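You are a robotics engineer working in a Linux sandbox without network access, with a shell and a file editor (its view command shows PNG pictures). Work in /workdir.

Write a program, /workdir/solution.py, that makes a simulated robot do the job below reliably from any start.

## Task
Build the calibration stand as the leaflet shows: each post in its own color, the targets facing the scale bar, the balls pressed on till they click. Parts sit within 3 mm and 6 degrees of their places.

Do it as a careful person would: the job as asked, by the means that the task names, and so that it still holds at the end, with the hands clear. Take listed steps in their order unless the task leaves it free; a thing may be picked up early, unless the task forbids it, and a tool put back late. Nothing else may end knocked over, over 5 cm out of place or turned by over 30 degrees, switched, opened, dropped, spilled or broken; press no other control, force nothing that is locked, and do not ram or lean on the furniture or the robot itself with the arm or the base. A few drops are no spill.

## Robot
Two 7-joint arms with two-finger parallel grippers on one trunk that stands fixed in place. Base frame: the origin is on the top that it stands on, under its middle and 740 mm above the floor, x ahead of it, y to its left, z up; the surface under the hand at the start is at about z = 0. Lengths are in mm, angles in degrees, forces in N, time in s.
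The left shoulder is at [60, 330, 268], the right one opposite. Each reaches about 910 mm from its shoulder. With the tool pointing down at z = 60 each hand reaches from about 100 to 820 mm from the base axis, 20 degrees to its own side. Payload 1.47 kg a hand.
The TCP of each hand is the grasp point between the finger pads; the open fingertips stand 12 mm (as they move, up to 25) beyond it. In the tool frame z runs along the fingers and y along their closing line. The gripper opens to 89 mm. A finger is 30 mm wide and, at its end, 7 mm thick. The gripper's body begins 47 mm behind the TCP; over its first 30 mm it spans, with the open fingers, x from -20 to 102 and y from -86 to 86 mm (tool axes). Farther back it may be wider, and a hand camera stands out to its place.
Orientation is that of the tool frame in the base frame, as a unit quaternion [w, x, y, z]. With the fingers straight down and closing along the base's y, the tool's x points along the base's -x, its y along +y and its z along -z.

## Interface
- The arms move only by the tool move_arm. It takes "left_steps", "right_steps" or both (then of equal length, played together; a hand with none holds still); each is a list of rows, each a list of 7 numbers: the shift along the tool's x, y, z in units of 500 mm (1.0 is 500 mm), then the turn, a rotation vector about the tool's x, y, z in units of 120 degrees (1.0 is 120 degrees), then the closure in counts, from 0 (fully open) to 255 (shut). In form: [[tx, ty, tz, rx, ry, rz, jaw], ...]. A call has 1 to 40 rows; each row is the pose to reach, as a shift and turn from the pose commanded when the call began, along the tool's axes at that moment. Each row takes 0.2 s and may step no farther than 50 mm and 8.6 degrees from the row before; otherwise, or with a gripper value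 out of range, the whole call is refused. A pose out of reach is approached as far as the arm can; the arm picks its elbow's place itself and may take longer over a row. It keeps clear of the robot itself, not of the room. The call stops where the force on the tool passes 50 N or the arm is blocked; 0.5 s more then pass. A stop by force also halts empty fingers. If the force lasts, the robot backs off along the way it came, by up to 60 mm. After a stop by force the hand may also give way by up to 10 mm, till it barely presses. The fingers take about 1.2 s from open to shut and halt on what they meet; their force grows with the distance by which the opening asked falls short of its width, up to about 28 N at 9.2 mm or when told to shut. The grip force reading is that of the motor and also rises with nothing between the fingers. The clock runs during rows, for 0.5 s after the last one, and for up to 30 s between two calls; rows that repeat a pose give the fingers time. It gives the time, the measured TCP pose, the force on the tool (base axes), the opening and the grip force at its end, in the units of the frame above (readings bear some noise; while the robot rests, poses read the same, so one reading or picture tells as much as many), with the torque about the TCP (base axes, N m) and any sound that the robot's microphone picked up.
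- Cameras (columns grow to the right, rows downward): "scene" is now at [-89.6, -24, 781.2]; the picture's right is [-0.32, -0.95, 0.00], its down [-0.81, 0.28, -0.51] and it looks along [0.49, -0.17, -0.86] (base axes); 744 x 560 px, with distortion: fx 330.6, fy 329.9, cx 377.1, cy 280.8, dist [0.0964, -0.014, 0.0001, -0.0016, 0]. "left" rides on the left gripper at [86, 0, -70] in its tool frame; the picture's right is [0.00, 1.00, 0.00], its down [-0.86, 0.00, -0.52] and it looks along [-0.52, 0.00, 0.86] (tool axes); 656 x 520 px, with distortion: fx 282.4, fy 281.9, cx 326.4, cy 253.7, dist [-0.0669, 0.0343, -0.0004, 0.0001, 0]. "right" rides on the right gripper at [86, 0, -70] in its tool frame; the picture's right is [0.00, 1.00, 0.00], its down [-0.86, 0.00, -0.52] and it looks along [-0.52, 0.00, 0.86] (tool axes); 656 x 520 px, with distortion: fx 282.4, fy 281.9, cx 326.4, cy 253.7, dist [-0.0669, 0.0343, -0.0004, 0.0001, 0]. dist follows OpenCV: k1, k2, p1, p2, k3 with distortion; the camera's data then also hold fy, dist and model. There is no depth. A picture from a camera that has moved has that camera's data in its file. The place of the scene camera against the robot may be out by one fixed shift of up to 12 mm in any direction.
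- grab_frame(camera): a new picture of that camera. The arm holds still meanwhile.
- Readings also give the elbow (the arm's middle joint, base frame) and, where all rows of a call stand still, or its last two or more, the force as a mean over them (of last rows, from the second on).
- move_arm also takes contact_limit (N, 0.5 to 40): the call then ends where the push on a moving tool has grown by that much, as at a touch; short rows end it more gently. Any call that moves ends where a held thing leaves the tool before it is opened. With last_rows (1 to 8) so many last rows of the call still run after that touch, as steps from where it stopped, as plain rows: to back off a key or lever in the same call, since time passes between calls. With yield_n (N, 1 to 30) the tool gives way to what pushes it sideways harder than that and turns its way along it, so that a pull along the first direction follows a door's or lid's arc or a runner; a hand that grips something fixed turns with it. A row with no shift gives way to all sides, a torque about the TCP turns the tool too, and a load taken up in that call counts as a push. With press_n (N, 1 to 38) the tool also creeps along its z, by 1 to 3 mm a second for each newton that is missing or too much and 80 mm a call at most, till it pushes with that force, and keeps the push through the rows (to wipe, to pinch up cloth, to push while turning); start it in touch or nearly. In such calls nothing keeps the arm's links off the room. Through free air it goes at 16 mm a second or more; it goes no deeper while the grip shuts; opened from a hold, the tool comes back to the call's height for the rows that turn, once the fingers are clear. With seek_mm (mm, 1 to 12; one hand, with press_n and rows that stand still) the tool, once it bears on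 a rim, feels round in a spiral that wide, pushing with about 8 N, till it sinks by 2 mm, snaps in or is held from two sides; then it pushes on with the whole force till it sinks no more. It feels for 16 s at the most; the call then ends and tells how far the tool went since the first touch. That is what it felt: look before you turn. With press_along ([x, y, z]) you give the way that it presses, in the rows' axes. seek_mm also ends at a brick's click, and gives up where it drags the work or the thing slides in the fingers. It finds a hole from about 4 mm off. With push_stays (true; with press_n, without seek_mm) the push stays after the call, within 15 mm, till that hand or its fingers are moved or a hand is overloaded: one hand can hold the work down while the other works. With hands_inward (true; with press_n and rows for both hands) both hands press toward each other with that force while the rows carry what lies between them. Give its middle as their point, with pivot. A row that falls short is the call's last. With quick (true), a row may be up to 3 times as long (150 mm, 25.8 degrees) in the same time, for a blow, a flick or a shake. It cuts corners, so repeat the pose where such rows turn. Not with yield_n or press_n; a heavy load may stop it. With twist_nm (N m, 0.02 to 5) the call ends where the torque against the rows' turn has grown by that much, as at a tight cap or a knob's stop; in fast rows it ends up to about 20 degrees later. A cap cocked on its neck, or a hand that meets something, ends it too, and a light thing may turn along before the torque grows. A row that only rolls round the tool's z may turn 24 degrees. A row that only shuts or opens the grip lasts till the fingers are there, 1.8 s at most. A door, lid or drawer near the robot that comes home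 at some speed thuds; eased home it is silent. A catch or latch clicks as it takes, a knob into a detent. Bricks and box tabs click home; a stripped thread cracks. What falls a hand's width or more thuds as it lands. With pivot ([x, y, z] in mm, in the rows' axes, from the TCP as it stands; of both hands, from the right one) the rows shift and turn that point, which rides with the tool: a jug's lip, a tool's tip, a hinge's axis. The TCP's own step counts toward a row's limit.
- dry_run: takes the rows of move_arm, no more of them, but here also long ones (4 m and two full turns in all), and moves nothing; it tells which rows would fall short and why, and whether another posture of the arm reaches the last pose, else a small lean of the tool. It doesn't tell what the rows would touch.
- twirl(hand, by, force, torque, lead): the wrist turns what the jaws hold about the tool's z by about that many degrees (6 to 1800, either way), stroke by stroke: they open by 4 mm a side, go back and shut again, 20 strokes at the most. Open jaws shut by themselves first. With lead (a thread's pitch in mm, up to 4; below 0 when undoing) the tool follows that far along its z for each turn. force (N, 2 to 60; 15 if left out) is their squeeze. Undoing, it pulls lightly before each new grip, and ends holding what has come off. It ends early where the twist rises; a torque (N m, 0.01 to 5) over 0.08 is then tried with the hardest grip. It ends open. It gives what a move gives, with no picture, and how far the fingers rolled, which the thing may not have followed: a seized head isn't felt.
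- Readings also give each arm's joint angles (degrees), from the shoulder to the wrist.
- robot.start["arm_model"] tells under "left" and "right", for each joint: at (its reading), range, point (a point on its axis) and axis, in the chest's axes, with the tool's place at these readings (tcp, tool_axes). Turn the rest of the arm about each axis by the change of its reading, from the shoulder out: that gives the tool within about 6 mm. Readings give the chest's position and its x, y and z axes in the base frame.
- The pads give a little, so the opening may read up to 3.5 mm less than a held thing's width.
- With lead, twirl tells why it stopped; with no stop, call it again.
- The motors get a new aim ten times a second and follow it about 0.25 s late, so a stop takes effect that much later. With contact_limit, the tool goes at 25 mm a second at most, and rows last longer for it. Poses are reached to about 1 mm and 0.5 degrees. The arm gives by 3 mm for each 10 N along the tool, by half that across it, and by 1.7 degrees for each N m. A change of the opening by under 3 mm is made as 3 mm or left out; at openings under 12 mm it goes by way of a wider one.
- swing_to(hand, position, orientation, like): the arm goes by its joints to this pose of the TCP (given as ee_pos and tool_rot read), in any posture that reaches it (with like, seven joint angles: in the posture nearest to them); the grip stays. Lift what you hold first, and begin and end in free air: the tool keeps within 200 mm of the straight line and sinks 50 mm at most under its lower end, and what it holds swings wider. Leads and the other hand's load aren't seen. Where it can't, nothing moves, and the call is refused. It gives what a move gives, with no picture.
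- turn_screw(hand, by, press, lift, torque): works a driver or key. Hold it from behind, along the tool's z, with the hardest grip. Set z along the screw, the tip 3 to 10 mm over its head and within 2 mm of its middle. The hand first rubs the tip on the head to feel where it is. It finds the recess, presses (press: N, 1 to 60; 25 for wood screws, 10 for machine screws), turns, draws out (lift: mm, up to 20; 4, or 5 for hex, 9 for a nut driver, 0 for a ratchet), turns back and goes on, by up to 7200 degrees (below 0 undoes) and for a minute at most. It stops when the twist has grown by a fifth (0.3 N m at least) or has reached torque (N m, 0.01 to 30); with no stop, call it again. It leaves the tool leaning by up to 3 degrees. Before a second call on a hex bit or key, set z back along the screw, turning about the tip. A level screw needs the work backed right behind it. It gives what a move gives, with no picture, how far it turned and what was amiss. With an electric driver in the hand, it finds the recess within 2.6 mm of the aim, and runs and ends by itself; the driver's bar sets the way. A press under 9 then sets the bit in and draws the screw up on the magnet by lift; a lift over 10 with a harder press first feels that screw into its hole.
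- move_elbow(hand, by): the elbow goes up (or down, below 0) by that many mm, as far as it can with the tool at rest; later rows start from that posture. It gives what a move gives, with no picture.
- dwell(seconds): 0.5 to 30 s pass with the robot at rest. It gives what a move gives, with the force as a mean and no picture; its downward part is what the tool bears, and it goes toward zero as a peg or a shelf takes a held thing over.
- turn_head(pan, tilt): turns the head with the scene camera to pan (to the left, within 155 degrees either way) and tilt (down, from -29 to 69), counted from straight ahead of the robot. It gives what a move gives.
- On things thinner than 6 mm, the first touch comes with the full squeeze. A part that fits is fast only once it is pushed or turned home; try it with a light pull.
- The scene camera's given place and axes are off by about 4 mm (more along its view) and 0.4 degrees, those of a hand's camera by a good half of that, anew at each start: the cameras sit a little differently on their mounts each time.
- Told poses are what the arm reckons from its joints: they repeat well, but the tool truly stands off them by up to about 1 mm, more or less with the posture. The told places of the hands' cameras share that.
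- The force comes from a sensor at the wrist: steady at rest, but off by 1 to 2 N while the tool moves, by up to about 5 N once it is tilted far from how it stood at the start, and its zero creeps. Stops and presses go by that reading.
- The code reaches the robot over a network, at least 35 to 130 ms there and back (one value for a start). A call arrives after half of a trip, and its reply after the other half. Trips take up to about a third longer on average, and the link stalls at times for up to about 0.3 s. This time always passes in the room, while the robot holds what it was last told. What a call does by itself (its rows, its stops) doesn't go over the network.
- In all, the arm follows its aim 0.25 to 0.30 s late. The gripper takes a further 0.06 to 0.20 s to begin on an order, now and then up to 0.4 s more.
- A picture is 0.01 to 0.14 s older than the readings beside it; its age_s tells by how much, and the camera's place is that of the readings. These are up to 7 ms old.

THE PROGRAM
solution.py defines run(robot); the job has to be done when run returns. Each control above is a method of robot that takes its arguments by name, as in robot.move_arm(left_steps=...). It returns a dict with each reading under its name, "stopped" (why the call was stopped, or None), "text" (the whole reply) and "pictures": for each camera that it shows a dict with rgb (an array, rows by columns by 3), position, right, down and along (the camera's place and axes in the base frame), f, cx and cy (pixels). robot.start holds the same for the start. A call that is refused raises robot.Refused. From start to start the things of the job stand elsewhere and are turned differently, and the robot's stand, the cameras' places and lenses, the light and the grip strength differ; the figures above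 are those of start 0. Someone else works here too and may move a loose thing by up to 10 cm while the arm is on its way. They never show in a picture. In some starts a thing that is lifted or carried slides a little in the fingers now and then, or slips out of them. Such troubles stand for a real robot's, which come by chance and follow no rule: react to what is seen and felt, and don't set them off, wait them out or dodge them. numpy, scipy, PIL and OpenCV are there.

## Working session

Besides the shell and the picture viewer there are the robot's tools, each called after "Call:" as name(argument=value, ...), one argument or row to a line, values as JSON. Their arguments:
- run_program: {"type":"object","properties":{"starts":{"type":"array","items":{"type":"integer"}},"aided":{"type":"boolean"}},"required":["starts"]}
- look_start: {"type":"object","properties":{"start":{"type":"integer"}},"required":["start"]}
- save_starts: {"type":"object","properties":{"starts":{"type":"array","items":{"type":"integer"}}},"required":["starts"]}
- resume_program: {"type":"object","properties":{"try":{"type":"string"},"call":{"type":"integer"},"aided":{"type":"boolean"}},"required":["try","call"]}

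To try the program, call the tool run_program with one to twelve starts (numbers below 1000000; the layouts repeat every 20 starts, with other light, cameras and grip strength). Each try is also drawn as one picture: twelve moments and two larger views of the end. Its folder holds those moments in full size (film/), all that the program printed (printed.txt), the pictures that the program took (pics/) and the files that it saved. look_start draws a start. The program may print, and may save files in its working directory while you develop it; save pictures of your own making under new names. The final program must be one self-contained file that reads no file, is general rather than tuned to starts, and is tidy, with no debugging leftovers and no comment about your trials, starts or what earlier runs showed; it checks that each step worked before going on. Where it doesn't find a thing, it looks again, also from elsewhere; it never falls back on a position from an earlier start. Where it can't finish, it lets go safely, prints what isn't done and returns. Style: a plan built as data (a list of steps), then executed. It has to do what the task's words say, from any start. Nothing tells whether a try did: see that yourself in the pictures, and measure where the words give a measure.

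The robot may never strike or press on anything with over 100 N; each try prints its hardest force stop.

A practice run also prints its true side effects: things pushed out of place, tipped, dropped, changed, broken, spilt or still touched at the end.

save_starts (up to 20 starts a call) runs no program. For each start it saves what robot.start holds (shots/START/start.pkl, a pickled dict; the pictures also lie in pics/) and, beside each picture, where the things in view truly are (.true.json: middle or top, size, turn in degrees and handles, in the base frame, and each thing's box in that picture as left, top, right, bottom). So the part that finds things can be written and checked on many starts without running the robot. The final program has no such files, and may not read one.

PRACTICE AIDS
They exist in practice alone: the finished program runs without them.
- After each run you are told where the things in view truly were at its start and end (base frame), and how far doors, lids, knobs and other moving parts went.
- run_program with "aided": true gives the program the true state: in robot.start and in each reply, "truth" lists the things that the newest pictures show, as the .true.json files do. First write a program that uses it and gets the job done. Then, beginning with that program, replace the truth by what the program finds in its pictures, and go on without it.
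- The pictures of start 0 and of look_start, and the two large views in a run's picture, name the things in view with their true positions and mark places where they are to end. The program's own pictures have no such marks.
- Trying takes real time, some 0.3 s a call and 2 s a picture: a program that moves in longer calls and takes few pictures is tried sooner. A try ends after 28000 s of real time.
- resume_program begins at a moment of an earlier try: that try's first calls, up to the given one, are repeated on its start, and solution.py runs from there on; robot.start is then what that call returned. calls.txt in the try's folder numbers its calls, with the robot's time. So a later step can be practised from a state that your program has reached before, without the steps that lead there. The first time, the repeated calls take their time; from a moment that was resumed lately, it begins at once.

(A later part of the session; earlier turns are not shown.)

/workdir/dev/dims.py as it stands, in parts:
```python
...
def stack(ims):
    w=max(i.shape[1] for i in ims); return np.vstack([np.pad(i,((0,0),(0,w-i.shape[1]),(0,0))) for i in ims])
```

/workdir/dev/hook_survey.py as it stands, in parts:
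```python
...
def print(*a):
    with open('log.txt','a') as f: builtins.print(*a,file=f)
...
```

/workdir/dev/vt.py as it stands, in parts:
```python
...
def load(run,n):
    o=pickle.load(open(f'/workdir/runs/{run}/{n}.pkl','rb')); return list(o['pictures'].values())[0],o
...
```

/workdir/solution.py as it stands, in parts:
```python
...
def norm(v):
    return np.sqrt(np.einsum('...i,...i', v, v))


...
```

View /workdir/runs/044_start191/film.png

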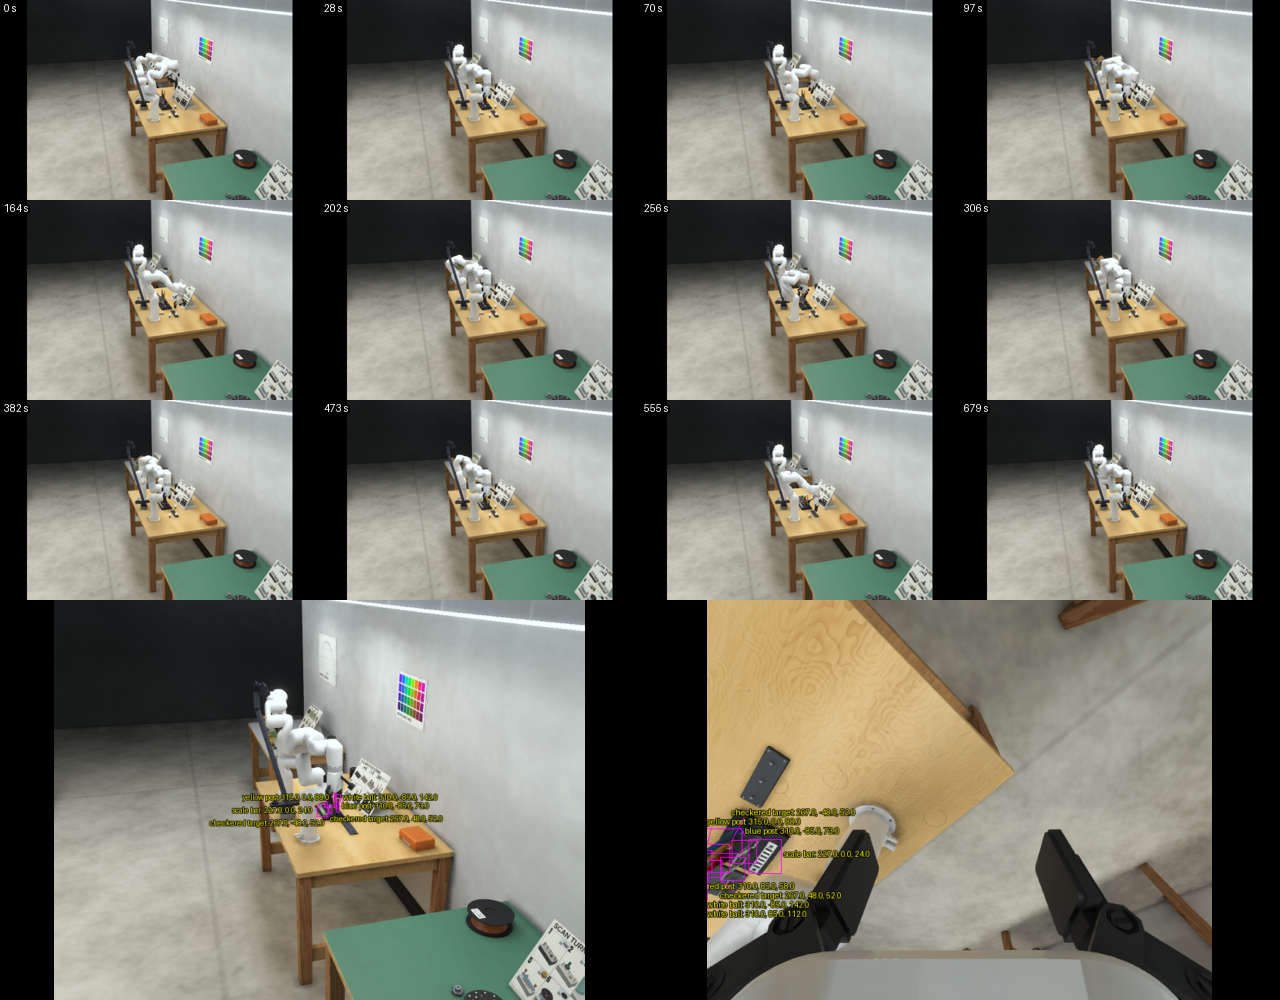

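```bash
cd /workdir/runs/044_start191 && ls . film && cat printed.txt && ls pics | tail -12 && tail -40 calls.txt
```

```text
.:
calls.txt
film
film.png
pics
printed.txt
solution.py

film:
00_0s.png
01_28s.png
02_70s.png
03_97s.png
04_164s.png
05_202s.png
06_256s.png
07_306s.png
08_382s.png
09_473s.png
10_555s.png
11_679s.png
Going back over it: the scale bar slipped out of the fingers.
The stand is built and checked.
396_right.json
396_right.png
398_right.json
398_right.png
407_right.json
407_right.png
412_right.json
412_right.png
415_right.json
415_right.png
418_right.json
418_right.png
342 601.4 s swing_to
343 602.7 s swing_to
344 604.1 s swing_to
345 605.0 s swing_to
346 606.0 s dwell
347 606.1 s grab_frame
348 609.2 s move_arm
349 609.3 s grab_frame
350 609.8 s dry_run
351 611.9 s move_arm
352 613.1 s move_arm
353 615.7 s move_arm
354 618.3 s move_arm
355 635.0 s move_arm
356 637.0 s move_arm
357 637.0 s grab_frame
358 639.5 s move_arm
359 639.5 s grab_frame
360 640.0 s dry_run
361 643.1 s move_arm
362 645.7 s move_arm
363 647.2 s move_arm
364 648.4 s move_arm
365 650.5 s move_arm
366 652.5 s move_arm
367 652.5 s grab_frame
368 656.8 s swing_to
369 657.7 s swing_to
370 658.7 s dwell
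371 660.5 s move_arm
372 660.6 s grab_frame
373 664.0 s swing_to
374 665.0 s dwell
375 665.0 s grab_frame
376 668.3 s swing_to
377 669.3 s dwell
378 669.3 s grab_frame
379 675.6 s swing_to
380 677.9 s swing_to
381 678.9 s dwell
```

```bash
cd /workdir/runs/044_start191 && python -c "
from PIL import Image
ims=[Image.open(f'pics/{n}_right.png').convert('RGB') for n in ('407','412','415','418')]
w,h=ims[0].size
o=Image.new('RGB',(2*w,2*h))
for i,m in enumerate(ims): o.paste(m,((i%2)*w,(i//2)*h))
o.save('/tmp/end191.png')
"; cat pics/418_right.json; ls pics | grep true | tail -3
```

```text
{"position": [184.9, -156.1, 299.0], "right": [-0.8656, 0.5007, -0.0046], "down": [0.3424, 0.5987, 0.7241], "along": [0.3653, 0.6252, -0.6898], "f": 282.4, "cx": 326.4, "cy": 253.7, "fy": 281.9, "dist": [-0.0669, 0.0343, -0.0004, 0.0001, 0], "model": "radial", "age_s": 0.028}
```

View /tmp/end191.png

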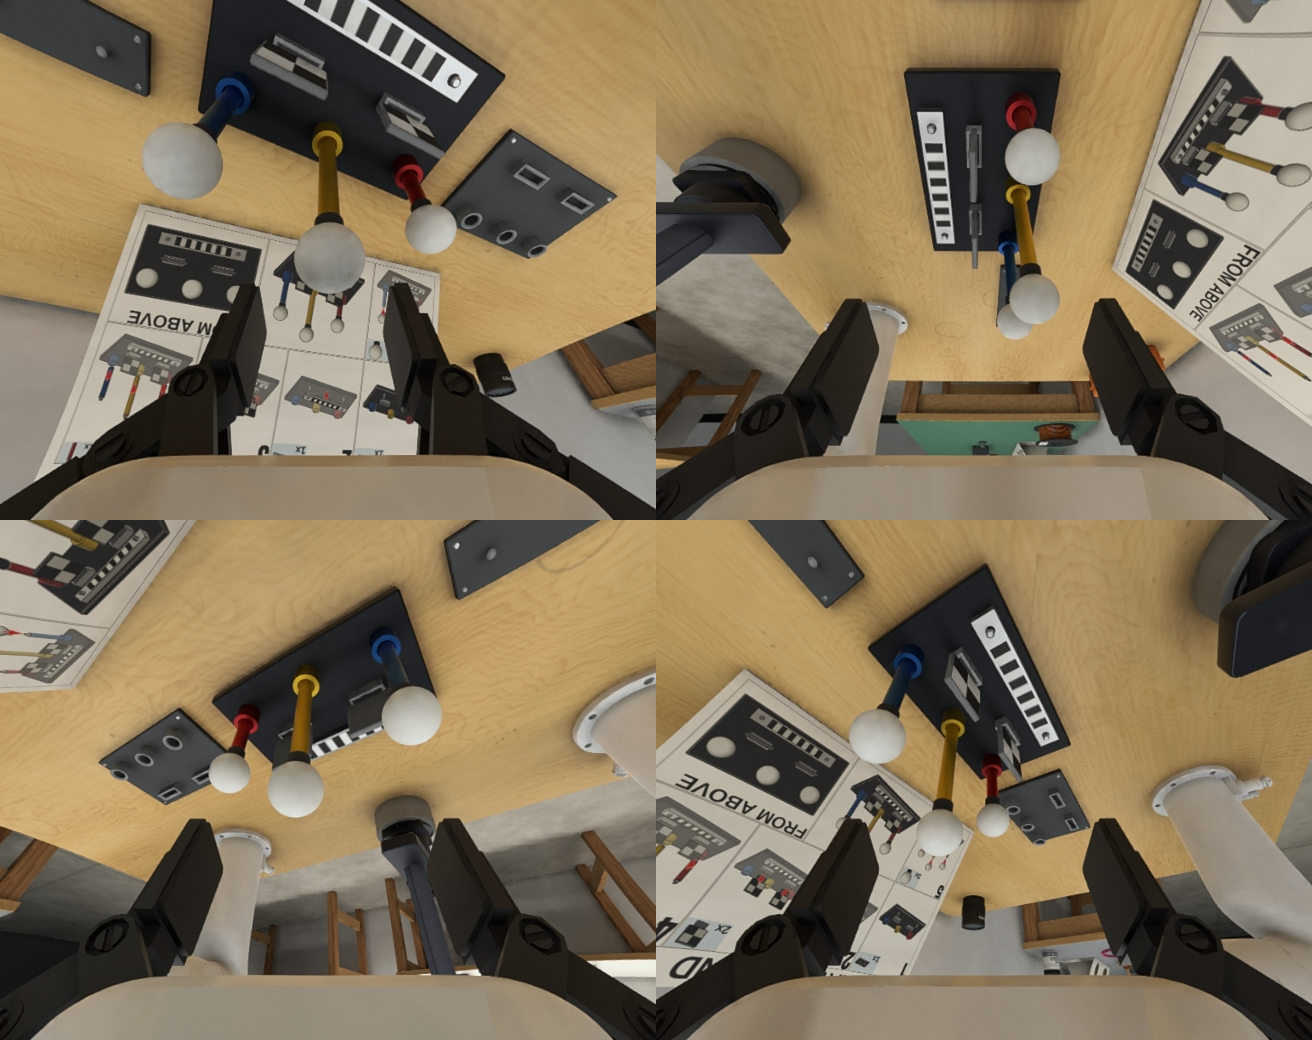

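```bash
cd /workdir/runs/044_start191 && cat > /tmp/tri191.py <<'E'
import json, numpy as np, cv2
from scipy.optimize import least_squares
from scipy.ndimage import map_coordinates
seeds={'407':{'yellow':(330,257,36),'blue':(183,158,40),'red':(431,229,25)},
       '412':{'yellow':(379,299,25),'red':(376,157,28)},
       '415':{'yellow':(296,269,28),'blue':(411,195,30),'red':(229,253,21)},
       '418':{'yellow':(283,312,24),'blue':(221,216,28),'red':(337,300,17)}}
def rays(c,uv):
    K=np.array([[c['f'],0,c['cx']],[0,c['fy'],c['cy']],[0,0,1]])
    n=cv2.undistortPoints(np.array(uv,float).reshape(-1,1,2),K,np.array(c['dist'])).reshape(-1,2)
    d=n[:,:1]*np.array(c['right'])+n[:,1:]*np.array(c['down'])+np.array(c['along'])
    return d/np.linalg.norm(d,axis=1,keepdims=True)
obs={}
for n,bs in seeds.items():
    c=json.load(open(f'pics/{n}_right.json')); im=cv2.GaussianBlur(cv2.imread(f'pics/{n}_right.png').astype(float),(0,0),.7)
    for k,(u,v,r) in bs.items():
        pts=[]
        for a in np.linspace(0,2*np.pi,72,endpoint=False):
            rr=np.arange(r-5,r+5,.25); x=u+rr*np.cos(a); y=v+rr*np.sin(a)
            p=np.stack([map_coordinates(im[...,j],[y,x],order=1) for j in range(3)],1)
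            g=np.linalg.norm(np.gradient(p,axis=0),axis=1); i=g.argmax()
            if g[i]>4: pts.append((x[i],y[i]))
        obs.setdefault(k,[]).append((np.array(c['position']),rays(c,pts)))
seat={'yellow':(315,0,172),'blue':(310,-85,142),'red':(310,85,112)}
for k,o in obs.items():
    f=lambda p:np.concatenate([np.linalg.norm(np.cross(p[:3]-q,d),axis=1)-p[3] for q,d in o])
    s=least_squares(f,[*(np.array(seat[k])+3),14],loss='soft_l1',f_scale=.3)
    print(k,np.round(s.x,1),'off seat',np.round(s.x[:3]-seat[k],1))
E
python /tmp/tri191.py; grep -n -i "click" /workdir/solution.py | head -20; cmp /workdir/solution.py /tmp/final_043.py && cmp /workdir/solution.py solution.py && echo "final file unchanged"
```

```text
yellow [ 3.158e+02 -3.000e-01  1.745e+02  1.920e+01] off seat [ 0.8 -0.3  2.5]
blue [311.1 -85.4 144.5  19. ] off seat [ 1.1 -0.4  2.5]
red [311.   85.  113.4  19.2] off seat [ 1.  -0.   1.4]
330:    clicked: bool = False
1199:            part.clicked |= 'snap' in reply['text'] or 'click' in reply['text']
1804:# Enough for a ball's click; a much harder push would slide the fingers down over the ball.
1845:            if step.part in capped or self.is_seated(step, part, part.pose) and (part.clicked or not step.onto):
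1906:        """Looks whether the held part's foot has come down beside its seat; a ball tells that by its click instead."""
1958:        part.clicked = False
2001:            return 0 if part.clicked else arm.pose.p[2] - tool.p[2]
2016:        return -4 < height() < 0.6 * step.depth and (touched or part.clicked or not step.onto)
2074:            if not (part.clicked or in_place):
2078:        part.clicked |= in_place
2079:        if step.onto and not part.clicked:
2080:            raise part.lose(f'the ball on the {step.onto} has not clicked')
2135:            if arm.load and (self.carry.arrived or arm.load.clicked):
final file unchanged
```

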